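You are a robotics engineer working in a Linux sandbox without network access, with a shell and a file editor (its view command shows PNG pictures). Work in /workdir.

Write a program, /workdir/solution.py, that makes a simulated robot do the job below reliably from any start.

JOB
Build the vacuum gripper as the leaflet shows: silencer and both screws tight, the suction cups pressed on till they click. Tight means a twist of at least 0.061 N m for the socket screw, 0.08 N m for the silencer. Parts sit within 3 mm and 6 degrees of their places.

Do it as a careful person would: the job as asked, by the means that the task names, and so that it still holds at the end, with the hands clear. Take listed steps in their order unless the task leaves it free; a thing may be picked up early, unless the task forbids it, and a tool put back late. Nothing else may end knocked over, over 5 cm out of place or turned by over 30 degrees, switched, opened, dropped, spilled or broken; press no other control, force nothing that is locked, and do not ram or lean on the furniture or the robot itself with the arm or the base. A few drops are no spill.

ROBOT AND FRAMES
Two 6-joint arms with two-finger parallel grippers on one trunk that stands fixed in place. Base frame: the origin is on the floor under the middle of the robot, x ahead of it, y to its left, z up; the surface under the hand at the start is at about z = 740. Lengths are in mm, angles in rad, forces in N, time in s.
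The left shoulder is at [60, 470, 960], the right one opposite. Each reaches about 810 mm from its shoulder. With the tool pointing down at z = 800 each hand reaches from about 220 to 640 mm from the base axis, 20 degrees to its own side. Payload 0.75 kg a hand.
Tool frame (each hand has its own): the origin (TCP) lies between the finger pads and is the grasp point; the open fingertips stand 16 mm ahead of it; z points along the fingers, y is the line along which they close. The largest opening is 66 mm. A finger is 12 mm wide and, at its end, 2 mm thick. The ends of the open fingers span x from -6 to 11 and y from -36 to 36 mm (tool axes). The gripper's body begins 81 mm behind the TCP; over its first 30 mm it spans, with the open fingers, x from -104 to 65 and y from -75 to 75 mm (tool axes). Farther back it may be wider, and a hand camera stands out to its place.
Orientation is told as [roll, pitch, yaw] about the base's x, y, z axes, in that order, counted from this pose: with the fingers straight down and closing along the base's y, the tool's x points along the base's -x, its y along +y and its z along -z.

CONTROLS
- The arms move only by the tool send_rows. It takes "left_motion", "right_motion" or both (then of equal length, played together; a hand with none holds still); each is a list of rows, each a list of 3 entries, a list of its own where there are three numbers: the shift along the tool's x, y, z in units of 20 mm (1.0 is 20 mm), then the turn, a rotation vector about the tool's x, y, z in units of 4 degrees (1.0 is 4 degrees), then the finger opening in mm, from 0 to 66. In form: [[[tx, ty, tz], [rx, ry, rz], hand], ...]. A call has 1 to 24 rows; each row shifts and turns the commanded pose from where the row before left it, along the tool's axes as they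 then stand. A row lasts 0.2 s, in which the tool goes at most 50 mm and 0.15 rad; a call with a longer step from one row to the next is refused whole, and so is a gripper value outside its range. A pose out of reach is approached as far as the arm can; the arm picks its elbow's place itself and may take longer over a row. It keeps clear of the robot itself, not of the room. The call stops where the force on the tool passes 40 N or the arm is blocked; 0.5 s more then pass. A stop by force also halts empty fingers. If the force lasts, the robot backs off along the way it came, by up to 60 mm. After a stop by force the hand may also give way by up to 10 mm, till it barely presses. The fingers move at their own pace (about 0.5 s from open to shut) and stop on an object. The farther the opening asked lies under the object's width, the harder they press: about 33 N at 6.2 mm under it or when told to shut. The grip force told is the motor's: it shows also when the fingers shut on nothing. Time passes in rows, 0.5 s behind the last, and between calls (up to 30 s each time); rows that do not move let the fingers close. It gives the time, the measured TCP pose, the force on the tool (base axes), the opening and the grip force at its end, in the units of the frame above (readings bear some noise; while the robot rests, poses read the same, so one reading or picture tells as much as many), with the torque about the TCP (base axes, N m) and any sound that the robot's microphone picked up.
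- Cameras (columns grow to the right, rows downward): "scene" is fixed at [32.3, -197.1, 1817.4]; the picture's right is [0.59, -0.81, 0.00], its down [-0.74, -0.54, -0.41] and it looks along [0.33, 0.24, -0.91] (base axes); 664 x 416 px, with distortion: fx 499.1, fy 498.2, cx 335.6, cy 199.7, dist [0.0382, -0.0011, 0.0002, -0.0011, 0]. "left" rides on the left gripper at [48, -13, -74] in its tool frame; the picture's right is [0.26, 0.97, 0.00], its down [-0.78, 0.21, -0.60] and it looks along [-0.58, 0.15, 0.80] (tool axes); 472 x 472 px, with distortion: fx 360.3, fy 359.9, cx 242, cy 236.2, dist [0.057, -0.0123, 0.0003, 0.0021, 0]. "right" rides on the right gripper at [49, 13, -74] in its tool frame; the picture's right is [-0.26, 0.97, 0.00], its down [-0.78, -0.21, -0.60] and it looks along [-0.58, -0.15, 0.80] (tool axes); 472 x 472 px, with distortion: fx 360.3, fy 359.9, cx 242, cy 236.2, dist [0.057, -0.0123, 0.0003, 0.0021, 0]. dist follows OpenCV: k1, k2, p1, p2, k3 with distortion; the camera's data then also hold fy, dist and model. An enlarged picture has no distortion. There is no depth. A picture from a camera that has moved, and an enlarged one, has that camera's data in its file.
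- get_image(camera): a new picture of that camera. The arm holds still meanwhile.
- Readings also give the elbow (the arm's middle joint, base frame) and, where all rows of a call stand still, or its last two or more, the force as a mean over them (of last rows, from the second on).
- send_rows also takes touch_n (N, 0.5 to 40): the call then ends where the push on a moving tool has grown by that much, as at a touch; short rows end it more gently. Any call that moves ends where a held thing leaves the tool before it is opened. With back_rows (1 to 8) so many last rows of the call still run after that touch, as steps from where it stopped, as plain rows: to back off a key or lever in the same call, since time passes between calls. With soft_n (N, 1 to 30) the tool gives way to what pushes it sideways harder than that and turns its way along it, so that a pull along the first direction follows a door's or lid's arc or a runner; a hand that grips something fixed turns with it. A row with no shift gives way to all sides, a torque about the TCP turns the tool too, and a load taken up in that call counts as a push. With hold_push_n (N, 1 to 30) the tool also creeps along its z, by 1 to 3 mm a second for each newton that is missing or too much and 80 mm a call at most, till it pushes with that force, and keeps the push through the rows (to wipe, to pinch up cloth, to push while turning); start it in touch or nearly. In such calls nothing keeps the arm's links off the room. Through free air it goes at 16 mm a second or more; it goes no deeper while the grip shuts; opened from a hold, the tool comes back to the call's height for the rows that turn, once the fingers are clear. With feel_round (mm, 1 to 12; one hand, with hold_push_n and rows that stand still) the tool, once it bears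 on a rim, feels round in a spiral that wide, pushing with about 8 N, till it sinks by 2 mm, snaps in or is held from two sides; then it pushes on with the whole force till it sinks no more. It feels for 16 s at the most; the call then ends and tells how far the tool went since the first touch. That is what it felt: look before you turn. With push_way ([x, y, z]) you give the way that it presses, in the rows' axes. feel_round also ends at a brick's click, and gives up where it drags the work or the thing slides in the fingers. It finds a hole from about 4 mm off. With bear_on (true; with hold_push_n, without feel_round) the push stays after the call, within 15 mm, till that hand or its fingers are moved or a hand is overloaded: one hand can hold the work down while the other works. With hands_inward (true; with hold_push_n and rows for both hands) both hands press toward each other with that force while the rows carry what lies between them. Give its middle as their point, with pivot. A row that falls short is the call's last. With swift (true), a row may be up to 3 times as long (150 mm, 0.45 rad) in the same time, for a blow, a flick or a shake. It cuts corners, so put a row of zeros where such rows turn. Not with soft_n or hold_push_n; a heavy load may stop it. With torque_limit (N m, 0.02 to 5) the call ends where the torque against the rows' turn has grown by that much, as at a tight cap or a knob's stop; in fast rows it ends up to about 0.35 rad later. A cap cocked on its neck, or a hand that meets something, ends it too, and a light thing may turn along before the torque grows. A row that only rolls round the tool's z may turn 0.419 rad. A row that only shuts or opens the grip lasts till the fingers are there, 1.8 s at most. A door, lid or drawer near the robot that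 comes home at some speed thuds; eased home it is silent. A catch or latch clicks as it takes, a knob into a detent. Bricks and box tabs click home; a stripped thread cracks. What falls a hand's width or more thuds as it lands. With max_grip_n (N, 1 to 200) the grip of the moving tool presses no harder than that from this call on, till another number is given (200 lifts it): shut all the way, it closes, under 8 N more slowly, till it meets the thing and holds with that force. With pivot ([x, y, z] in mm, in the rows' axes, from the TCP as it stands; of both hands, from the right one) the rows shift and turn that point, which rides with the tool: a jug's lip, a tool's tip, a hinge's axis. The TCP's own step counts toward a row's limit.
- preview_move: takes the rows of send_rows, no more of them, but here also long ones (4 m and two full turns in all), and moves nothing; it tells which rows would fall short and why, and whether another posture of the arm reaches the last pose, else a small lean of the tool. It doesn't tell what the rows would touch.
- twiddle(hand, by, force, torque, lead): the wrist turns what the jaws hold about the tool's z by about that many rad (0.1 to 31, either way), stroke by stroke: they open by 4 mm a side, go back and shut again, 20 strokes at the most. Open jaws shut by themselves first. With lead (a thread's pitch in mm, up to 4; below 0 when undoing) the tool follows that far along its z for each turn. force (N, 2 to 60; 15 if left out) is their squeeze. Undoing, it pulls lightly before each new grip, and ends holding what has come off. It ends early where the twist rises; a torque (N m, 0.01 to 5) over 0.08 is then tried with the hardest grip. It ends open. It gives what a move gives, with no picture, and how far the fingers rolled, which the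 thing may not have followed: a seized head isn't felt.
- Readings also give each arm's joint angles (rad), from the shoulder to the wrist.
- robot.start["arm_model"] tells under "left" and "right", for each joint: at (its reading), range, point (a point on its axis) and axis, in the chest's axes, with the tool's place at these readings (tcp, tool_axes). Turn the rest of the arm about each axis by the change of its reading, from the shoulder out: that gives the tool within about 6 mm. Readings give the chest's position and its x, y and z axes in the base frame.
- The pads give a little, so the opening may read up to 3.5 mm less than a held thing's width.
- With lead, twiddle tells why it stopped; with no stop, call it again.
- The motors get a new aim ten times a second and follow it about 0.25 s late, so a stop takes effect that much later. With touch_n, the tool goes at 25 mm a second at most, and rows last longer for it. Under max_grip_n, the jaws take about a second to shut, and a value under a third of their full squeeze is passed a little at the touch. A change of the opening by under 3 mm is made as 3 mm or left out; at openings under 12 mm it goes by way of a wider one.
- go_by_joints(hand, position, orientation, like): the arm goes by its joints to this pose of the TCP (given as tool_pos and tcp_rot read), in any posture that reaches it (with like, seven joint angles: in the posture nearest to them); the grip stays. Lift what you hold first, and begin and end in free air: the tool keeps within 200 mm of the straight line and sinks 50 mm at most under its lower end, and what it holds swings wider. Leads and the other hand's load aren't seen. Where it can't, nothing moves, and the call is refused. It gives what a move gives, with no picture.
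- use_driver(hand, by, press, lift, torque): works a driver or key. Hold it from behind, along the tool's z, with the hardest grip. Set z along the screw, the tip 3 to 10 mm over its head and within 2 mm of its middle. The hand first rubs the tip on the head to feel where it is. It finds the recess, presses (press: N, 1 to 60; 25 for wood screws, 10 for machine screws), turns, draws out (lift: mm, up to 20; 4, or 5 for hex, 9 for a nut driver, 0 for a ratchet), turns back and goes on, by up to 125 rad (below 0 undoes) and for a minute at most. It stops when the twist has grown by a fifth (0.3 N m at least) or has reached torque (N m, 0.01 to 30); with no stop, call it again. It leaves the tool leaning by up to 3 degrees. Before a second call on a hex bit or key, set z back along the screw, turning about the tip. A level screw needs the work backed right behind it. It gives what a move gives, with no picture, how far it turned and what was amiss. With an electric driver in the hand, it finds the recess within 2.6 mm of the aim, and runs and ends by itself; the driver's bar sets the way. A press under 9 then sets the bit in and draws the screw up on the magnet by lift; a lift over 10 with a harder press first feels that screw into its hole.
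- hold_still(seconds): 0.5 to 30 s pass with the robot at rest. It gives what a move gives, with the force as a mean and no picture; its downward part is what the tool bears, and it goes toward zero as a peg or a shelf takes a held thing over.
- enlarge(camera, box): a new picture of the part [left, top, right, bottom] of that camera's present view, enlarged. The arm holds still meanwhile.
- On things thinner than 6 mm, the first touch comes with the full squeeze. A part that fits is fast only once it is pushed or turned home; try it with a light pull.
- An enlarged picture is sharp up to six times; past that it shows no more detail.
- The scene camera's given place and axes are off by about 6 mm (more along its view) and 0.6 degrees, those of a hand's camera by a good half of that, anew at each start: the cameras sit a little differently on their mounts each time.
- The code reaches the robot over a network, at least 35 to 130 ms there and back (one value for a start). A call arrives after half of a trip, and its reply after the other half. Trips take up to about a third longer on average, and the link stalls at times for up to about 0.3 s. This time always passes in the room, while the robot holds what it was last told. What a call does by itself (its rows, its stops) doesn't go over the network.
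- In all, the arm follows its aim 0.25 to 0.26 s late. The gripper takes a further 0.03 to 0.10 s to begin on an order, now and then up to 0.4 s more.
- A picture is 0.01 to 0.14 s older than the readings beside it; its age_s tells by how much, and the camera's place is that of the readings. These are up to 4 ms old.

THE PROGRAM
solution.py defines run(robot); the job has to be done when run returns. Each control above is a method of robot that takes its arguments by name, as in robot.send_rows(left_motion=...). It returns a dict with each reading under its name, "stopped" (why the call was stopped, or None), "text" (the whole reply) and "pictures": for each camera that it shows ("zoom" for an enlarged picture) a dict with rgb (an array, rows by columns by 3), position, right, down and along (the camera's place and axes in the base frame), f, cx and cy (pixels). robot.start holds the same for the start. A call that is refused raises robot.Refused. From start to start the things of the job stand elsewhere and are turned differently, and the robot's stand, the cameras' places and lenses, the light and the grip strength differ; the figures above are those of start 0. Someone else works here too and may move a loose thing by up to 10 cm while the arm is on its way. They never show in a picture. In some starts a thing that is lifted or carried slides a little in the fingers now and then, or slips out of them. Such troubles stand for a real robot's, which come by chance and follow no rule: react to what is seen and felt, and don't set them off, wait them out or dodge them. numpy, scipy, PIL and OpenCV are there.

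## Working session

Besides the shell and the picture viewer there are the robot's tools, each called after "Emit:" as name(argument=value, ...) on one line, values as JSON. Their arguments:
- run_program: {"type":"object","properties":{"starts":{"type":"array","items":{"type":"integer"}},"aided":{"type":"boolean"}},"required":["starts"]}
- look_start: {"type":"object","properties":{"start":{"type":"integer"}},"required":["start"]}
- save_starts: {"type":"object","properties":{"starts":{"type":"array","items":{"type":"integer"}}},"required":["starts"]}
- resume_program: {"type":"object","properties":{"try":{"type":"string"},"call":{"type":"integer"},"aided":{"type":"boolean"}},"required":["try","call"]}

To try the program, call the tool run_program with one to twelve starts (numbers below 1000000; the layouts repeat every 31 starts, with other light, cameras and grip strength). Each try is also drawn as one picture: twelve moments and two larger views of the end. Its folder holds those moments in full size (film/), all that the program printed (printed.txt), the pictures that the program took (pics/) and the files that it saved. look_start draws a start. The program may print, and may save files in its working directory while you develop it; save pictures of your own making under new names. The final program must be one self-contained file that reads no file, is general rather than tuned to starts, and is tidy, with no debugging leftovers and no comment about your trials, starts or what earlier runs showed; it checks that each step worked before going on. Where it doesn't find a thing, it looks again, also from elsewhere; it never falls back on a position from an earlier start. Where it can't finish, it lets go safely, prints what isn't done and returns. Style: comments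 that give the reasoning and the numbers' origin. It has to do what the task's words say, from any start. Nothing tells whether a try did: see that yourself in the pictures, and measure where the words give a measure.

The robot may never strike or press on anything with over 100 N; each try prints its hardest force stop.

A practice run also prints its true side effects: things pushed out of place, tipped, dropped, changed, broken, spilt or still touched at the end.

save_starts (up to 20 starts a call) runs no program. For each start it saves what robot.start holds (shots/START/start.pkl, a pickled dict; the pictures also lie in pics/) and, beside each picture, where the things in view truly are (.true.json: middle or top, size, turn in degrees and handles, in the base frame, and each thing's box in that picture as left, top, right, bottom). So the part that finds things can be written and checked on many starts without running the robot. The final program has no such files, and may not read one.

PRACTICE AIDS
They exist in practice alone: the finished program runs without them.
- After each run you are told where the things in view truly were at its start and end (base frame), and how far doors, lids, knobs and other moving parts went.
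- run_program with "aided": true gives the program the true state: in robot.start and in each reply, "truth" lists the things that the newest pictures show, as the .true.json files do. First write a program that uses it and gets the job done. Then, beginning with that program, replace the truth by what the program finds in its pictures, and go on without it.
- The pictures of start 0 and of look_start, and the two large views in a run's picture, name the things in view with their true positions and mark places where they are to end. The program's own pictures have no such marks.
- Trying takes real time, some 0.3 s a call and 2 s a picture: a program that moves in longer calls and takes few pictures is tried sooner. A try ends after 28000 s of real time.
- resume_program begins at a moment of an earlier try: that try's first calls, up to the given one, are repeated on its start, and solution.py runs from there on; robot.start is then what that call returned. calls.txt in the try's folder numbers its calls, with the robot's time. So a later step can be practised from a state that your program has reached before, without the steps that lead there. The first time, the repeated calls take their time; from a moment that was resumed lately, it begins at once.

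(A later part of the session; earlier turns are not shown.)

```bash
cd /workdir && ls src dev runs && wc -l src/*.py
```

```text
dev:
anfric.py
build.py
fitbody.py
fitfinger.py
fitfinger2.py
fitkin.py
gshape.py
hooks.py
kin.py
lib0.py
m.py
mont.py
plot.py
tab.py
vis.py
x_cal.py
x_fric.py

runs:
002_start1
004_start0
005_start0
006_start0
007_start0
007_start4
007_start9
008_start0
008_start19
008_start8
009_start0
010_start8
011_start15
011_start4
012_start0
012_start27
012_start7

src:
10_base.py
20_arm.py
30_vision.py
35_body.py
50_survey.py
  168 src/10_base.py
  175 src/20_arm.py
  202 src/30_vision.py
  112 src/35_body.py
   96 src/50_survey.py
  753 total
```

```bash
cd /workdir && cat src/10_base.py src/20_arm.py
```

```text
"""Builds the vacuum gripper of the leaflet: silencer, four stems, keeper, two screws, four cups.

Poses are 4 x 4 matrices in the base frame; lengths are in mm and angles in rad.
"""
import itertools

import cv2
import numpy as np
from scipy import ndimage
from scipy.optimize import least_squares, minimize
from scipy.spatial.transform import Rotation

# ---------------------------------------------------------------------------------------------
# Geometry
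# ---------------------------------------------------------------------------------------------

UP = np.array([0.0, 0.0, 1.0])
TOOL_DOWN = np.diag([-1.0, 1.0, -1.0])  # the tool's axes at roll = pitch = yaw = 0


class Trouble(Exception):
    """A step did not work; whoever catches it looks again, tries anew or gives up."""


def frame(turn=None, place=(0, 0, 0)):
    pose = np.eye(4)
    if turn is not None:
        pose[:3, :3] = turn
    pose[:3, 3] = place
    return pose


def inverse(pose):
    return frame(pose[:3, :3].T, -pose[:3, :3].T @ pose[:3, 3])


def apply(pose, points):
    return np.asarray(points, float) @ pose[:3, :3].T + pose[:3, 3]


def shifted(pose, by):
    return frame(pose[:3, :3], pose[:3, 3] + by)


def raised(pose, height):
    return shifted(pose, UP * height)


def turn_by(vector):
    return cv2.Rodrigues(np.asarray(vector, float))[0]


def turn_vector(turn):
    return Rotation.from_matrix(turn).as_rotvec()


def nudged(pose, step):
    """The pose after a small shift (step[:3]) and turn (step[3:]) in its own axes."""
    return pose @ frame(turn_by(step[3:]), step[:3])


def about_y(angle):
    c, s = np.cos(angle), np.sin(angle)
    return np.array([[c, 0, s], [0, 1.0, 0], [-s, 0, c]])


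def about_z(angle):
    c, s = np.cos(angle), np.sin(angle)
    return np.array([[c, -s, 0], [s, c, 0], [0, 0, 1.0]])


def length(vector):
    return float(np.linalg.norm(vector))


def unit(vectors):
    vectors = np.asarray(vectors, float)
    return vectors / np.maximum(np.linalg.norm(vectors, axis=-1, keepdims=True), 1e-9)


def angle_between(a, b):
    return float(np.arccos(np.clip(unit(a) @ unit(b), -1, 1)))


def bearing(vector):
    return float(np.arctan2(vector[1], vector[0]))


def wrapped(angle):
    return (angle + np.pi) % (2 * np.pi) - np.pi


def turn_onto(a, b):
    """The shortest turn that takes direction a to direction b."""
    return turn_by(unit(np.cross(a, b)) * angle_between(a, b))


def between(a, b, share):
    """The pose that share of the way along the straight line from pose a to pose b."""
    turn = a[:3, :3] @ turn_by(share * turn_vector(a[:3, :3].T @ b[:3, :3]))
    return frame(turn, a[:3, 3] + share * (b[:3, 3] - a[:3, 3]))


def tool_turn(heading, tilt):
    """Tool axes with a level closing line and the fingers leaning by tilt toward heading."""
    return about_z(heading) @ about_y(-tilt) @ TOOL_DOWN


# ---------------------------------------------------------------------------------------------
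# Arm kinematics. The lengths and ranges are those of robot.start["arm_model"]; its third joint
# has no range and is left out.
# ---------------------------------------------------------------------------------------------

SIDE = {"left": 1.0, "right": -1.0}
UPPER_ARM, ELBOW_CRANK, FOREARM, HAND = 305.85, 0.196, 300.0, 199.7
JOINT_LOW = np.array([-3.0, -1.75, 0.1, -3.0, -1.8, -2.9])
JOINT_HIGH = np.array([3.0, 1.2, 3.05, 3.0, 2.15, 2.9])


def shoulder(hand):
    return np.array([60.0, 470.0 * SIDE[hand], 960.0])


def chain(hand, q):
    """The tool's pose, and a point on and the direction of each joint's axis."""
    mirror = -SIDE[hand]
    waist = about_z(mirror * q[0])
    start = shoulder(hand)
    elbow = start + waist @ about_y(q[1] + ELBOW_CRANK)[:, 2] * UPPER_ARM
    forearm = waist @ about_y(q[1] + q[2]) @ about_z(mirror * q[3])
    wrist = elbow + forearm[:, 2] * FOREARM
    tool = forearm @ about_y(q[4]) @ about_z(mirror * q[5])
    points = np.array([start, start, elbow, wrist, wrist, wrist])
    axes = np.array([mirror * UP, waist[:, 1], waist[:, 1], mirror * forearm[:, 2],
                     forearm[:, 1], mirror * tool[:, 2]])
    return frame(tool, wrist + tool[:, 2] * HAND), points, axes


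def forward(hand, q):
    return chain(hand, q)[0]


def levers(hand, q):
    """How far the TCP goes for each rad of each joint (3 x 6)."""
    pose, points, axes = chain(hand, q)
    return np.cross(axes, pose[:3, 3] - points).T


def stretch(hand, pose):
    """The distance from the shoulder to the wrist."""
    return length(pose[:3, 3] - pose[:3, 2] * HAND - shoulder(hand))


def backward(hand, pose):
    """The elbow-up joint angles for a tool pose; one out of reach gives the stretched arm."""
    mirror = -SIDE[hand]
    wrist = pose[:3, 3] - pose[:3, 2] * HAND - shoulder(hand)
    span = min(length(wrist), UPPER_ARM + FOREARM - 0.5)
    slope = np.arctan2(length(wrist[:2]), wrist[2])
    upper = slope - np.arccos((UPPER_ARM**2 + span**2 - FOREARM**2) / (2 * UPPER_ARM * span))
    fore = slope + np.arccos((FOREARM**2 + span**2 - UPPER_ARM**2) / (2 * FOREARM * span))
    rest = (about_z(bearing(wrist)) @ about_y(fore)).T @ pose[:3, :3]
    return np.array([mirror * bearing(wrist), upper - ELBOW_CRANK, fore - upper + ELBOW_CRANK,
                     mirror * np.arctan2(rest[1, 2], rest[0, 2]),
                     np.arccos(np.clip(rest[2, 2], -1, 1)),
                     mirror * np.arctan2(rest[2, 1], -rest[2, 0])])


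# ---------------------------------------------------------------------------------------------
# One arm: where it truly is, and how to move it in spite of its friction
# ---------------------------------------------------------------------------------------------

OPEN = 66.0
ROW_MM, ROW_RAD, ROWS_PER_CALL = 48.0, 0.145, 24  # just inside the limits of send_rows


class Stopped(Trouble):
    """A move was ended early: by a force, a blocked arm, or a part leaving the fingers."""


class Arm:
    def __init__(self, robot, hand):
        self.robot, self.hand = robot, hand
        self.reply = robot.start
        self.offsets = np.zeros(6)  # true joint angles minus their readings
        self.aim = forward(hand, self.reading + self.lead(self.reading, np.zeros(6)))
        self.way = np.zeros(6)      # the direction in which each joint was last driven
        self.grip = OPEN
        self.white_balance = np.ones(3, np.float32)
        read = frame(Rotation.from_euler("xyz", self.read("tcp_rot")).as_matrix() @ TOOL_DOWN,
                     self.read("tool_pos"))
        self.given_mount = inverse(read) @ given_pose(robot.start["pictures"][hand])
        self.mount = self.given_mount  # the camera's true pose in the tool's axes

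    def read(self, name):
        return np.array(self.reply[f"{self.hand}_{name}"], float)

    @property
    def reading(self):
        """The joint readings. They come in steps of 1.5 mrad; the TCP's reading refines them."""
        q = np.delete(self.read("joint angles"), 2)
        miss = self.read("tool_pos") - forward(self.hand, q)[:3, 3]
        return q + np.linalg.pinv(levers(self.hand, q)) @ miss

    @property
    def joints(self):
        return self.reading + self.offsets

    @property
    def pose(self):
        return forward(self.hand, self.joints)

    @property
    def opening(self):
        return float(self.read("grip_width"))

    def lead(self, q, way):
        """How far each joint's command must lie ahead of the joint to drive it that way.

        A joint stays put until its spring beats its friction, and gravity bends the spring.
        At the shoulder both grow with the arm's overhang.
        """
        overhang = UPPER_ARM * np.sin(q[1] + ELBOW_CRANK)
        slack = np.array([3.0, 13.5 + 0.032 * overhang, 7.0, 2.0, 3.0, 3.0])
        sag = np.array([0.0, -0.07 * overhang, 3.0, 0.0, -15.0, 0.0])
        return (sag + slack * way) / 1000

    def call(self, control, **arguments):
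        try:
            self.reply = getattr(self.robot, control)(**arguments)
        except self.robot.Refused as refusal:
            raise Trouble(f"{control} was refused: {refusal}") from refusal
        return self.reply

    def row(self, start, end):
        step = inverse(start) @ end
        return [(step[:3, 3] / 20).tolist(), (np.degrees(turn_vector(step[:3, :3])) / 4).tolist(),
                float(self.grip)]

    def send(self, aims, **options):
        """Command the given poses, a row for each, or more where the step is too long."""
        rows = []
        for aim in aims:
            step = inverse(self.aim) @ aim
            parts = int(max(length(step[:3, 3]) / ROW_MM,
                            length(turn_vector(step[:3, :3])) / ROW_RAD)) + 1
            poses = [between(self.aim, aim, i / parts) for i in range(parts + 1)]
            rows += [self.row(a, b) for a, b in zip(poses, poses[1:])]
            self.aim = aim
        for first in range(0, len(rows), ROWS_PER_CALL):
            motion = {f"{self.hand}_motion": rows[first:first + ROWS_PER_CALL]}
            if self.call("send_rows", **motion, **options)["stopped"]:
                self.anchor()
                raise Stopped(self.reply["stopped"])
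        return self.reply

    def anchor(self, moved=True):
        """Work out the command anew from the readings of the joints that have just moved.

        Rows are steps from a commanded pose that the robot does not tell, so it is inferred.
        """
        q = self.reading
        command = np.where(moved, q + self.lead(q, self.way), backward(self.hand, self.aim))
        self.aim = forward(self.hand, command)

    def follow(self, path, rest=0, free=True, **options):
        """Drive the joints through true angles, a row for each, with the friction made good.

        free says that the tool ends in the open, where any lag is due to friction alone.
        """
        start = last = self.reading
        aims = []
        for index, q in enumerate(np.array(path) - self.offsets):
            way = np.where(abs(q - last) > 3e-4, np.sign(q - last), self.way)
            if index == 0 and (way[1:3] != self.way[1:3]).any():
                # Take up the big joints' slack first, or the small ones would set off alone.
                aims.append(forward(self.hand, last + self.lead(last, way)))
            aims.append(forward(self.hand, q + self.lead(q, way)))
            self.way, last = way, q
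        self.send(aims + aims[-1:] * rest, **options)
        if free:
            self.anchor(abs(self.reading - start) > 2e-3)

    def line(self, target, pace=25.0, rest=1, start=None, **options):
        """Go straight to a true pose, by at most pace mm a row."""
        start = self.pose if start is None else start
        step = inverse(start) @ target
        rows = max(length(step[:3, 3]) / pace, length(turn_vector(step[:3, :3])) / 0.12)
        path = [backward(self.hand, between(start, target, share)) for share in eased(rows)]
        self.follow(path, rest, **options)

    def swing(self, stops, rest=1):
        """Go by the joints through some true poses. Such a path never leaves the arm's reach."""
        path, q = [], self.joints
        for target in stops:
            goal = backward(self.hand, target)
            poses = [forward(self.hand, q + (goal - q) * i / 8) for i in range(9)]
            steps = [inverse(a) @ b for a, b in zip(poses, poses[1:])]
            rows = 8 * max(max(length(s[:3, 3]) / 44, length(turn_vector(s[:3, :3])) / 0.135)
                           for s in steps)
            path += [q + (goal - q) * share for share in eased(rows)]
            q = goal
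        self.follow(path, rest)

    def settle(self, target, within=0.6, tries=4):
        """Close what is left of the distance to a true pose, by the readings."""
        for _ in range(tries):
            if length(target[:3, 3] - self.pose[:3, 3]) < within:
                return
            self.line(frame(self.pose[:3, :3], target[:3, 3]))

    def set_grip(self, opening, force=None):
        self.grip = opening
        self.send([self.aim], **({} if force is None else {"max_grip_n": force}))

    def look(self, point=None, radius=None):
        """A picture, enlarged to a ball around a point if one is given."""
        lens = self.robot.start["pictures"][self.hand]
        height, width = lens["rgb"].shape[:2]
        box = np.array([0, 0, width, height])
        if point is not None:
            x, y, depth = apply(inverse(self.pose @ self.mount), point)
            half = np.clip(lens["f"] * radius / depth, width / 12, min(width, height) / 2)
            middle = np.array([lens["cx"], lens["cy"]]) + lens["f"] * np.array([x, y]) / depth
            middle = np.clip(middle, half, np.array([width, height]) - half)
            box = np.r_[middle - half, middle + half]
        reply = self.robot.enlarge(camera=self.hand, box=[int(round(v)) for v in box])
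        return View(reply["pictures"]["zoom"], self)


def eased(rows):
    """Shares of a way that takes that many full rows, with a gentle start and end."""
    if rows < 0.25:
        return [1.0]
    steps = np.array([0.5] * (rows > 0.85) + [1.0] * int(np.ceil(max(rows - 1.35, 0))) + [0.6, 0.25])
    return np.cumsum(steps) / steps.sum()


def given_pose(picture):
    axes = np.array([picture["right"], picture["down"], picture["along"]]).T
    return frame(Rotation.from_matrix(axes).as_matrix(), picture["position"])
```

```bash
cd /workdir && cat src/30_vision.py
```

```text
# ---------------------------------------------------------------------------------------------
# Pictures, and fitting known shapes to their edges
# ---------------------------------------------------------------------------------------------

TIP = 16.0          # the fingertips stand this far ahead of the TCP
TIP_X = (-1.7, 8.3)  # a fingertip's edge; its middle lies beside the tool's axis
FLARE = 0.376       # a finger widens by this much to each side for each mm from its tip
SPLAY = 0.105       # and its inner face falls back by this much


def finger_corners(opening, side):
    """The corners of a hull around one finger, in the tool's axes."""
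    corners = []
    for z, spread, inner, outer in ((TIP, 0, 0, 1), (-42, 22, 5, 24), (-53, 27, 5, 25),
                                    (-60, 25, 5, 25), (-74, 17, 6, 25)):
        corners += [(x, side * (opening / 2 + y), z)
                    for x in (TIP_X[0] - spread, TIP_X[1] + spread) for y in (inner, outer)]
    return np.array(corners)


class View:
    """An undistorted picture from a hand, with the readings that place its camera."""

    def __init__(self, picture, arm):
        self.arm, self.reading, self.opening = arm, arm.reading, arm.opening
        self.raw = picture["rgb"]
        self.f, self.centre = picture["f"], np.array([picture["cx"], picture["cy"]])
        self.size = np.array(self.raw.shape[1::-1])
        fingers = [self.pixels(apply(inverse(arm.mount), finger_corners(self.opening, side)))
                   for side in (1, -1)]
        self.fingers = self.filled(fingers)
        trace_view(self)  #DEV

    @property
    def tool(self):
        return forward(self.arm.hand, self.reading + self.arm.offsets)

    @property
    def camera(self):
        return self.tool @ self.arm.mount

    def colours(self, blur=0.8):
        """The red, green and blue planes without the camera's colour cast."""
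        rgb = cv2.GaussianBlur(self.raw.astype(np.float32), (0, 0), blur)
        return np.moveaxis(rgb * self.arm.white_balance, 2, 0)

    def pixels(self, in_camera):
        return self.centre + self.f * in_camera[..., :2] / np.maximum(in_camera[..., 2:], 1.0)

    def project(self, points):
        return self.pixels(apply(inverse(self.camera), points))

    def on_level(self, pixels, z):
        """Where the rays through these pixels meet the height z."""
        camera = self.camera
        slopes = (np.asarray(pixels, float) - self.centre) / self.f
        rays = np.concatenate([slopes, np.ones_like(slopes[..., :1])], -1) @ camera[:3, :3].T
        return camera[:3, 3] + rays * (z - camera[2, 3]) / np.minimum(rays[..., 2:], -1e-3)

    def filled(self, hulls):
        """A mask of the convex hulls of some sets of pixels."""
        mask = np.zeros(self.raw.shape[:2], np.uint8)
        for pixels in hulls:
            hull = cv2.convexHull(np.round(np.clip(pixels, -4000, 4000) * 8).astype(np.int32))
            cv2.fillConvexPoly(mask, hull, 1, shift=3)
        return mask > 0

    def at(self, plane, pixels):
        column, row = np.moveaxis(np.clip(np.round(pixels), 0, self.size - 1).astype(int), -1, 0)
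        return plane[row, column]

    def shows(self, pixels, hidden=None):
        inside = ((pixels > 2) & (pixels < self.size - 3)).all(-1)
        return inside & ~self.at(self.fingers if hidden is None else hidden, pixels)


def grown(mask, by):
    size = 2 * int(round(by)) + 1
    disc = cv2.getStructuringElement(cv2.MORPH_ELLIPSE, (size, size))
    return cv2.dilate(mask.astype(np.uint8), disc) > 0


# An outline is an array of samples along a thing's edges. Each holds a point, the edge's direction
# there, and the direction in which the thing's colour ends.

def straight_edge(a, b, outward, count):
    a, b = np.array(a, float), np.array(b, float)
    return np.array([[a + (b - a) * (i + 0.5) / count, unit(b - a), outward] for i in range(count)])


def round_edge(middle, radius, count, hole=False):
    angles = np.arange(count) * 2 * np.pi / count
    out = np.c_[np.cos(angles), np.sin(angles), np.zeros(count)]
    return np.stack([np.array(middle) + radius * out, np.cross(UP, out), -out if hole else out], 1)


def outline_in(view, outline, to_camera):
    """An outline's pixels, and its outward normals in the picture."""
    points = outline[:, 0]
    pixels, along, outward = (view.pixels(apply(to_camera, points + 0.1 * step))
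                              for step in (0, outline[:, 1], outline[:, 2]))
    normals = unit((along - pixels)[:, ::-1] * [1, -1])
    return pixels, normals * np.sign((normals * (outward - pixels)).sum(1, keepdims=True))


def steepest_fall(plane, pixels, normals, reach):
    """For each pixel, where within reach along its normal the plane falls most, and how steeply."""
    steps = np.arange(-reach - 1, reach + 1.01, 0.5)
    spots = pixels[:, None] + steps[:, None] * normals[:, None]
    values = ndimage.map_coordinates(plane, [spots[..., 1], spots[..., 0]], order=1, mode="nearest")
    fall = values[:, :-2] - values[:, 2:]
    best = np.clip(fall.argmax(1), 1, fall.shape[1] - 2)
    before, peak, after = (fall[np.arange(len(fall)), best + i] for i in (-1, 0, 1))
    # A parabola through the three samples at the peak places the edge between samples.
    offset = steps[best + 1] + 0.25 * (before - after) / np.minimum(before - 2 * peak + after, -1e-6)
    is_peak = (peak >= before) & (peak >= after)
    return pixels + np.where(is_peak, offset, 0)[:, None] * normals, peak * is_peak


class Fit:
    """The parameters that best lay a thing's outlines on the edges in one or more pictures.

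    sights(x) lists for each picture (view, plane, hidden, the thing's pose in the camera's axes);
    the plane is brighter on the thing than beside it. outline(pose) gives the edges seen at that
    pose. spread says how far from 0 each parameter is likely to be. The edges are sought within
    each of the reaches (mm at the thing) in turn.
    """

    def __init__(self, sights, outline, spread, reaches, start=None, faintest=3.0):
        spread = np.array(spread, float)
        self.x = np.zeros(len(spread)) if start is None else np.array(start, float)
        for reach in reaches:
            found, expected = [], 0
            for view, plane, hidden, pose in sights(self.x):
                edges = outline(pose)
                pixels, normals = outline_in(view, edges, pose)
                in_pixels = max(reach * view.f / length(apply(pose, edges[:, 0].mean(0))), 1.5)
                spots, fall = steepest_fall(plane, pixels, normals, round(2 * in_pixels) / 2)
                shown = view.shows(pixels, hidden)
                good = shown & view.shows(spots, hidden) & (fall > faintest)
                found.append((edges[good, 0], spots[good], normals[good] / (in_pixels / 3)))
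                expected += shown.sum()
            weights = 1.0
            for _ in range(4):
                misses = self.misses(sights, found, self.x)
                weights = 1 / (1 + misses**2)  # edges of other things soon count for nothing
                slopes = np.array([self.misses(sights, found, self.x + step) - misses
                                   for step in np.diag(spread) * 1e-4]).T * 1e4
                normal = slopes.T * weights @ slopes + np.eye(len(spread))
                self.x -= spread * np.linalg.solve(normal, slopes.T * weights @ misses + self.x / spread)
        self.count = int((weights > 0.4).sum())
        self.share = self.count / max(expected, 1)
        self.covariance = np.linalg.inv(normal) * np.outer(spread, spread)
        trace_fit(self, sights, outline)  #DEV

    @staticmethod
    def misses(sights, found, x):
        return np.concatenate([((view.pixels(apply(pose, points)) - spots) * normals).sum(1)
                               for (view, _, _, pose), (points, spots, normals)
                               in zip(sights(x), found)])


def best_shift(view, plane, hidden, outline, to_camera, reach, cap):
    """The pose shifted across the line of sight to where the outline meets the most contrast."""
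    pixels, normals = outline_in(view, outline, to_camera)
    mm_per_pixel = apply(to_camera, outline[:, 0].mean(0))[2] / view.f
    steps = np.linspace(-reach, reach, 33) / mm_per_pixel
    shifts = np.stack(np.meshgrid(steps, steps), -1).reshape(-1, 1, 2)
    gap = max(steps[1] - steps[0], 1.5) * normals
    inner, outer = pixels + shifts - gap, pixels + shifts + gap
    contrast = np.clip(view.at(plane, inner) - view.at(plane, outer), -cap, cap)
    score = (contrast * (view.shows(inner, hidden) & view.shows(outer, hidden))).sum(1)
    return shifted(to_camera, np.r_[shifts[score.argmax(), 0] * mm_per_pixel, 0])


def fingertips_in_camera(views):
    """Where the point between the fingertips lies in the camera's axes.

    The views must be whole pictures with open fingers. In the brightest of them, pixel by pixel,
    only the fingers are still dark.
    """
    view = views[0]
    plane = -np.clip(np.max([v.colours().mean(0) for v in views], 0), 45, 130)
    edges = []
    for side in (1, -1):
        y = view.opening / 2 - 0.1

        def flank(x, y, x_slope, y_slope, outward):
            ends = [(x + x_slope * d, side * (y + y_slope * d), TIP - d) for d in (2, 24)]
            return straight_edge(*ends, outward, 14)

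        edges += [straight_edge((TIP_X[0] + 1, side * y, TIP), (TIP_X[1] - 1, side * y, TIP), UP, 8),
                  flank(TIP_X[0], y, -FLARE, SPLAY, (-1, 0, 0)),
                  flank(TIP_X[1], y + 0.9, 0.21, 0.3, (1, 0, 1))]
    edges = np.concatenate(edges)
    nothing = np.zeros_like(view.fingers)
    start = best_shift(view, plane, nothing, edges, inverse(view.arm.given_mount), 10, 25)
    fit = Fit(lambda x: [(view, plane, nothing, shifted(start, x))], lambda _: edges,
              [4, 4, 4], (3, 2, 1, 0.5))
    return apply(shifted(start, fit.x), (0, 0, TIP)) if fit.share > 0.6 else None
```

```bash
cd /workdir && cat src/35_body.py src/50_survey.py dev/hooks.py dev/x_cal.py dev/build.py
```

```text
# ---------------------------------------------------------------------------------------------
# The body, and calibrating the arms on it. Its axes: origin in the middle of its top, x toward
# the black ejector, z up. Sizes here and below were measured on the parts.
# ---------------------------------------------------------------------------------------------

TABLE = 740.0
BODY_TOP = TABLE + 62
BODY_HALF = (72.0, 52.0)
STEM_HOLES = np.array([(52, 34, 0), (-52, 34, 0), (52, -34, 0), (-52, -34, 0)], float)
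SCREW_HOLES = np.array([(24, 0, 3), (-24, 0, 3)], float)  # the tops of the two bosses
PORT = np.array([112.0, 0.0, -10.0])                      # the silencer's thread in the ejector


def rectangle_edges(half_x, half_y, z=0.0, spacing=3.5):
    edges = []
    for s in (1, -1):
        edges += [straight_edge((-half_x, s * half_y, z), (half_x, s * half_y, z), (0, s, 0),
                                int(2 * half_x / spacing)),
                  straight_edge((s * half_x, -half_y, z), (s * half_x, half_y, z), (s, 0, 0),
                                int(2 * half_y / spacing))]
    return edges


BODY_EDGES = np.concatenate(rectangle_edges(*BODY_HALF)
                            + [round_edge(hole, 6.0, 24, hole=True) for hole in STEM_HOLES]
                            + [round_edge(hole, 2.35, 12, hole=True) for hole in SCREW_HOLES])


def blueness(view):
    red, green, blue = view.colours()
    return blue - (red + green) / 2


def fit_body(view, guess, reaches, spread=(15, 0.1), hidden=None):
    """The fit of the body's top in a picture, and the body's pose in the camera's axes."""
    plane, start = blueness(view), inverse(view.camera) @ guess
    hidden = grown(view.fingers if hidden is None else view.fingers | hidden, 3)
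    fit = Fit(lambda x: [(view, plane, hidden, nudged(start, x))], lambda _: BODY_EDGES,
              np.repeat(spread, 3), reaches)
    return fit, nudged(start, fit.x)


def spot_body(view):
    """Find the body with no idea of where it is: a blue top of its size, with its holes."""
    red, green, blue = view.colours(1.2)
    is_blue = (blue > 1.5 * red + 8) & (blue > 1.15 * green)
    count, labels, stats, _ = cv2.connectedComponentsWithStats(is_blue.astype(np.uint8))
    for label in 1 + np.argsort(-stats[1:count, cv2.CC_STAT_AREA])[:2]:
        patch = labels == label
        top = patch & (blue > 0.72 * np.percentile(blue[patch], 70))  # its sides lie in the shade
        if top.sum() < 2000:
            continue
        spots = view.on_level(np.argwhere(top)[:, ::-1], BODY_TOP)
        middle, sides, degrees = cv2.minAreaRect(spots[:, :2].astype(np.float32))
        if not (115 < max(sides) < 180 and 80 < min(sides) < 135):
            continue
        for quarter in ((0, 1) if sides[0] > sides[1] else (1, 0)):
            guess = frame(about_z(np.radians(degrees + 90 * quarter)), (*middle, BODY_TOP))
            fit, pose = fit_body(view, guess, (9, 9, 6, 4, 2, 1))
            if fit.share > 0.75 and fit.count > 170:
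                return fit, pose
    return None


class Calibration:
    """Finds the body's place, and each arm's joint offsets and camera mount, from sightings.

    The readings are off by an angle at each joint that stays the same through a run. Every
    picture of the fixed body tells the camera's true pose, so a few of them give these angles.
    """

    # The likely sizes of the six joint offsets, of the mount's shift and of its turn.
    SPREAD = np.array([0.02, 0.012, 0.012, 0.06, 0.04, 0.06, 3, 3, 3, 0.004, 0.004, 0.004])
    # How well the readings and this model can place a camera at best.
    FLOOR = np.diag(np.repeat([0.4, 0.002], 3) ** 2)

    def __init__(self, arms, body):
        self.arms, self.body = arms, body
        self.x = np.r_[body[:2, 3], bearing(body[:3, 0]), np.zeros(12 * len(arms))]
        self.sightings, self.fingertips = [], {}

    def add(self, view, fit, in_camera):
        # The top looks the same after half a turn.
        if (view.camera @ in_camera)[:3, 0] @ self.body[:3, 0] < 0:
            in_camera = in_camera @ frame(about_z(np.pi))
        weight = np.linalg.cholesky(np.linalg.inv(fit.covariance + self.FLOOR)).T
        self.sightings.append((view.arm, view.reading, inverse(in_camera), weight))

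    def adopt(self, x):
        self.body = frame(about_z(x[2]), (x[0], x[1], BODY_TOP))
        for arm, own in zip(self.arms, x[3:].reshape(-1, 12) * self.SPREAD):
            arm.offsets, arm.mount = own[:6], nudged(arm.given_mount, own[6:])

    def misses(self, x):
        self.adopt(x)
        misses = [x[3:]]
        for arm, reading, camera_in_body, weight in self.sightings:
            camera = forward(arm.hand, reading + arm.offsets) @ arm.mount
            error = camera_in_body @ inverse(camera) @ self.body
            small_turn = (error[2, 1], error[0, 2], error[1, 0])
            misses.append(weight @ np.r_[error[:3, 3], small_turn])
        for arm, seen in self.fingertips.items():
            misses.append((apply(inverse(arm.mount), (0, 0, TIP)) - seen) / (0.3, 0.3, 0.5))
        return np.concatenate(misses)

    def solve(self):
        self.x = least_squares(self.misses, self.x, loss="soft_l1", f_scale=3.0, x_scale="jac",
                               max_nfev=25, ftol=1e-4).x
        self.adopt(self.x)
        trace_calibration(self)  #DEV


# ---------------------------------------------------------------------------------------------
# Looking over the bench
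# ---------------------------------------------------------------------------------------------

# Radius from the shoulder, angle toward the bench's middle, and the tool's tilt. The upper half of
# each picture is free of the fingers; these halves cover the bench from 170 to 830 mm out.
SURVEY = ((520, 0.74, 0.2), (520, 0.2, 0.2), (410, 0.15, 0.0), (410, 0.8, 0.0),
          (300, 0.85, -0.3), (300, 0.0, -0.3))
HIGH = 1050.0  # a TCP height at which the fingers pass over everything, the leaflet included


def polar_pose(hand, radius, inward, tilt, z=HIGH):
    heading = -SIDE[hand] * inward
    place = shoulder(hand) + about_z(heading) @ (radius, 0, 0)
    return frame(tool_turn(heading, tilt), (place[0], place[1], z))


def parked(hand):
    return polar_pose(hand, 300, 0.1, 0.0)


def facing(arm, eye, target):
    """The tool pose that has its camera at eye, and the target above the fingers in the picture."""
    sight = arm.mount[:3, :3] @ unit((0, -0.3, 1))  # in the tool's axes
    way = unit(target - eye)
    tilt = np.arccos(min(-way[2] / np.hypot(sight[0], sight[2]), 1)) - np.arctan2(-sight[0], sight[2])
    turn = tool_turn(bearing(way) - bearing(tool_turn(0, tilt) @ sight), tilt)
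    return frame(turn, eye - turn @ arm.mount[:3, 3])


def calibration_poses(arm, body):
    """Poses that show the body from unlike postures, so that the joints' offsets come apart."""
    target, base = body[:3, 3], shoulder(arm.hand)
    away = (target - base)[:2]
    for around, short, z in ((0.42, 170, 1000), (0.12, 290, 985), (-0.36, 170, 1000),
                             (-0.2, 100, 1080), (0.1, 110, 1010)):
        radius = np.clip(length(away) - short, 230, 470)
        eye = base + about_z(bearing(away) + SIDE[arm.hand] * around) @ (radius, 0, 0)
        yield facing(arm, np.array([max(eye[0], 190), eye[1], z]), target)


def survey(arm):
    views = []
    for pose in SURVEY:
        arm.swing([polar_pose(arm.hand, *pose)])
        views.append(arm.look())
    return views


def balance_on_table(arm, views):
    """Take out the camera's colour cast: the green mat, which fills the pictures, is the reference."""
    upper = np.concatenate([view.raw[:140:4, ::4].reshape(-1, 3) for view in views]) + 1.0
    ratios = np.log(upper / upper[:, 1:2])
    greenish = ratios[ratios[:, 0] + ratios[:, 2] < -0.2]
    arm.white_balance = (np.array([0.76, 1.0, 0.84]) / np.exp(np.median(greenish, 0))).astype(np.float32)


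def calibrate(arms, views):
    found = [(view, *seen) for view in views if (seen := spot_body(view))]
    if not found:
        raise Trouble("the blue body is nowhere to be seen")
    view, _, in_camera = max(found, key=lambda item: item[1].count / length(item[2][:3, 3]))
    # The ejector is the dark end.
    shade = 0.0
    for seer, _, pose in found:
        ends = seer.pixels(apply(pose, [[(s * x, 0, -10) for x in range(90, 126, 5)] for s in (1, -1)]))
        if seer.shows(ends).all():
            same = np.sign((seer.camera @ pose)[:3, 0] @ (view.camera @ in_camera)[:3, 0])
            shade += same * np.subtract(*np.median(seer.at(seer.colours()[1], ends), 1))
    body = view.camera @ in_camera
    yaw = bearing(body[:3, 0]) + np.pi * (shade > 0)
    middle = view.on_level(view.pixels(in_camera[:3, 3]), BODY_TOP)
    calibration = Calibration(arms, frame(about_z(yaw), middle))
    for sighting in found:
        calibration.add(*sighting)
    for arm in arms:
        tips = fingertips_in_camera([view for view in views if view.arm is arm])
        if tips is not None:
            calibration.fingertips[arm] = tips
    calibration.solve()
    for arm in arms:
        for pose in calibration_poses(arm, calibration.body):
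            arm.swing([pose])
            known = any(sighting[0] is arm for sighting in calibration.sightings)
            view = arm.look(calibration.body[:3, 3], 125 if known else 170)
            if seen := spot_body(view):
                calibration.add(view, *seen)
                if not known:
                    calibration.solve()
            log('cal view', seen and (seen[0].count, seen[0].share))  #DEV
            views.append(view)
        arm.swing([parked(arm.hand)], rest=0)
    calibration.solve()
    return calibration


import pickle, time, base64, sys, io
np.set_printoptions(precision=2, suppress=True, linewidth=170)
DEV = dict(n=0, calls=0, t=0, save=True, log=None)
def log(*a):
    if DEV['log'] is None: DEV['log'] = open('log.txt', 'w') if DEV['save'] else sys.stdout
    print('[%d %.0fs v%d]' % (DEV['calls'], DEV['t'], DEV['n']), *a, file=DEV['log'], flush=True)
def trace_view(v):
    DEV['n'] += 1; v.n = DEV['n']
    if DEV['save']:
        pickle.dump(dict(raw=v.raw, f=v.f, centre=v.centre, reading=v.reading, opening=v.opening, hand=v.arm.hand, offsets=v.arm.offsets, mount=v.arm.mount, given=v.arm.given_mount, wb=v.arm.white_balance), open('v%03d.pkl' % v.n, 'wb'))
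def trace_fit(fit, sights, outline):
    for view, plane, hidden, pose in sights(fit.x):
        im = getattr(view, 'im', None)
        if im is None:
            im = view.im = view.raw[:, :, ::-1].copy()
        px, _ = outline_in(view, outline(pose), pose); ok = view.shows(px, hidden)
        for p, o in zip(px, ok):
            if o: cv2.circle(im, (int(p[0]*8), int(p[1]*8)), 6, (255, 0, 255), -1, cv2.LINE_AA, 3)
        cv2.imwrite(('' if DEV['save'] else '/workdir/tmp/') + 'o%03d.jpg' % view.n, im, [1, 95])
def trace_calibration(c):
    m = c.misses(c.x)[24:]
    log('calib body', c.body[:2, 3], 'yaw %.2f' % np.degrees(c.x[2]), 'n', len(c.sightings), 'rms %.2f' % np.sqrt((m**2).mean()), 'tips', m[6*len(c.sightings):])
    for a in c.arms: log('   ', a.hand, np.degrees(a.offsets), a.mount[:3, 3] - a.given_mount[:3, 3])
class Spy:
    def __init__(s, robot): s.robot = robot; s.start = robot.start; s.Refused = robot.Refused; s.truth = robot.start.get('truth'); s.verbose = False
    def __getattr__(s, name):
        f = getattr(s.robot, name)
        def g(**kw):
            DEV['calls'] += 1
            r = f(**kw); DEV['t'] = r.get('time', DEV['t'])
            if r.get('truth'): s.truth = r['truth']
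            if 'time' in r:
                h = kw.get('hand') or ('left' if 'left_motion' in kw else 'right')
                extra = {k: v for k, v in r.items() if not k.startswith(('left_', 'right_', 'chest')) and k not in ('text', 'time', 'truth', 'pictures') and 'joints allow' not in k and v}
                opts = {k: v for k, v in kw.items() if 'motion' not in k}
                if s.verbose or extra or name != 'send_rows':
                    log('  >', name[:7], h[0], len(kw.get(h + '_motion', [])), opts or '', r[h + '_tool_pos'], 'F', r[h + '_contact_force'], 'Tz', r[h + '_ft_torque'][2], 'w', r[h + '_grip_width'], r[h + '_gripper_force'], extra or '')
            return r
        return g
    def true(s, name, near=None):
        L = [t for t in s.truth or [] if t['name'] == name]
        if near is not None: L.sort(key=lambda t: length(np.array(t['centre'])[:2] - near[:2]))
        return L
class _P(pickle.Pickler):
    def persistent_id(s, o): return 'robot' if isinstance(o, Spy) else None
    def reducer_override(s, o):
        if isinstance(o, type) and globals().get(o.__name__) is o and o.__module__ == __name__: return getattr, (DEV['spy'], 'cls_' + o.__name__)
        return NotImplemented
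def checkpoint(obj, name):
    b = io.BytesIO(); _P(b).dump((obj, DEV['calls'], DEV['n'], {h: {k: v for k, v in p.items()} for h, p in DEV['spy'].start['pictures'].items() if h != 'scene'}))
    import zlib; open('ck_%s_%d.pkl' % (name, DEV['calls']), 'wb').write(zlib.compress(b.getvalue())); log('checkpoint', name)
def spy(robot):
    s = DEV['spy'] = Spy(robot)
    for k, v in list(globals().items()):
        if isinstance(v, type): s.__dict__['cls_' + k] = v
    s.start = dict(s.start)
    s.start['pictures'] = {h: dict(p, rgb=np.zeros_like(p['rgb']) if h != 'scene' else p['rgb']) for h, p in s.start['pictures'].items()}
    return s
def restore(s, data=None):
    import zlib
    u = pickle.Unpickler(io.BytesIO(zlib.decompress(data or base64.b64decode(STATE)))); u.persistent_load = lambda _: s
    obj, DEV['calls'], DEV['n'], s.start['pictures'] = u.load()
    return obj
def run(robot):
    robot=spy(robot)
    arms=[Arm(robot,h) for h in SIDE]; views=[]
    arms[1].swing([parked('right')])
    for a in arms:
        own=survey(a); balance_on_table(a,own); views+=own; log(a.white_balance)
    t=time.process_time()
    c=calibrate(arms,views); log('cpu',time.process_time()-t)
    checkpoint(c,'cal')
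    pickle.dump(robot.truth,open('truth.pkl','wb'))
import sys,glob,re,base64,os
# build.py            -> final (no #DEV lines);  build.py devfile [state.pkl] -> with dev hooks
src=''.join(open(f).read() for f in sorted(glob.glob('/workdir/src/*.py')))
if len(sys.argv)>1:
    src+=open('/workdir/dev/hooks.py').read()
    if len(sys.argv)>2: src+='\nSTATE=%r\n'%base64.b64encode(open(sys.argv[2],'rb').read())
    src+=open(sys.argv[1]).read()
else:
    src=''.join(l for l in src.splitlines(True) if not l.rstrip().endswith('#DEV')).rstrip()+'\n'
open(os.environ.get('OUT','/workdir/solution.py'),'w').write(src)
compile(src,'solution.py','exec')
```

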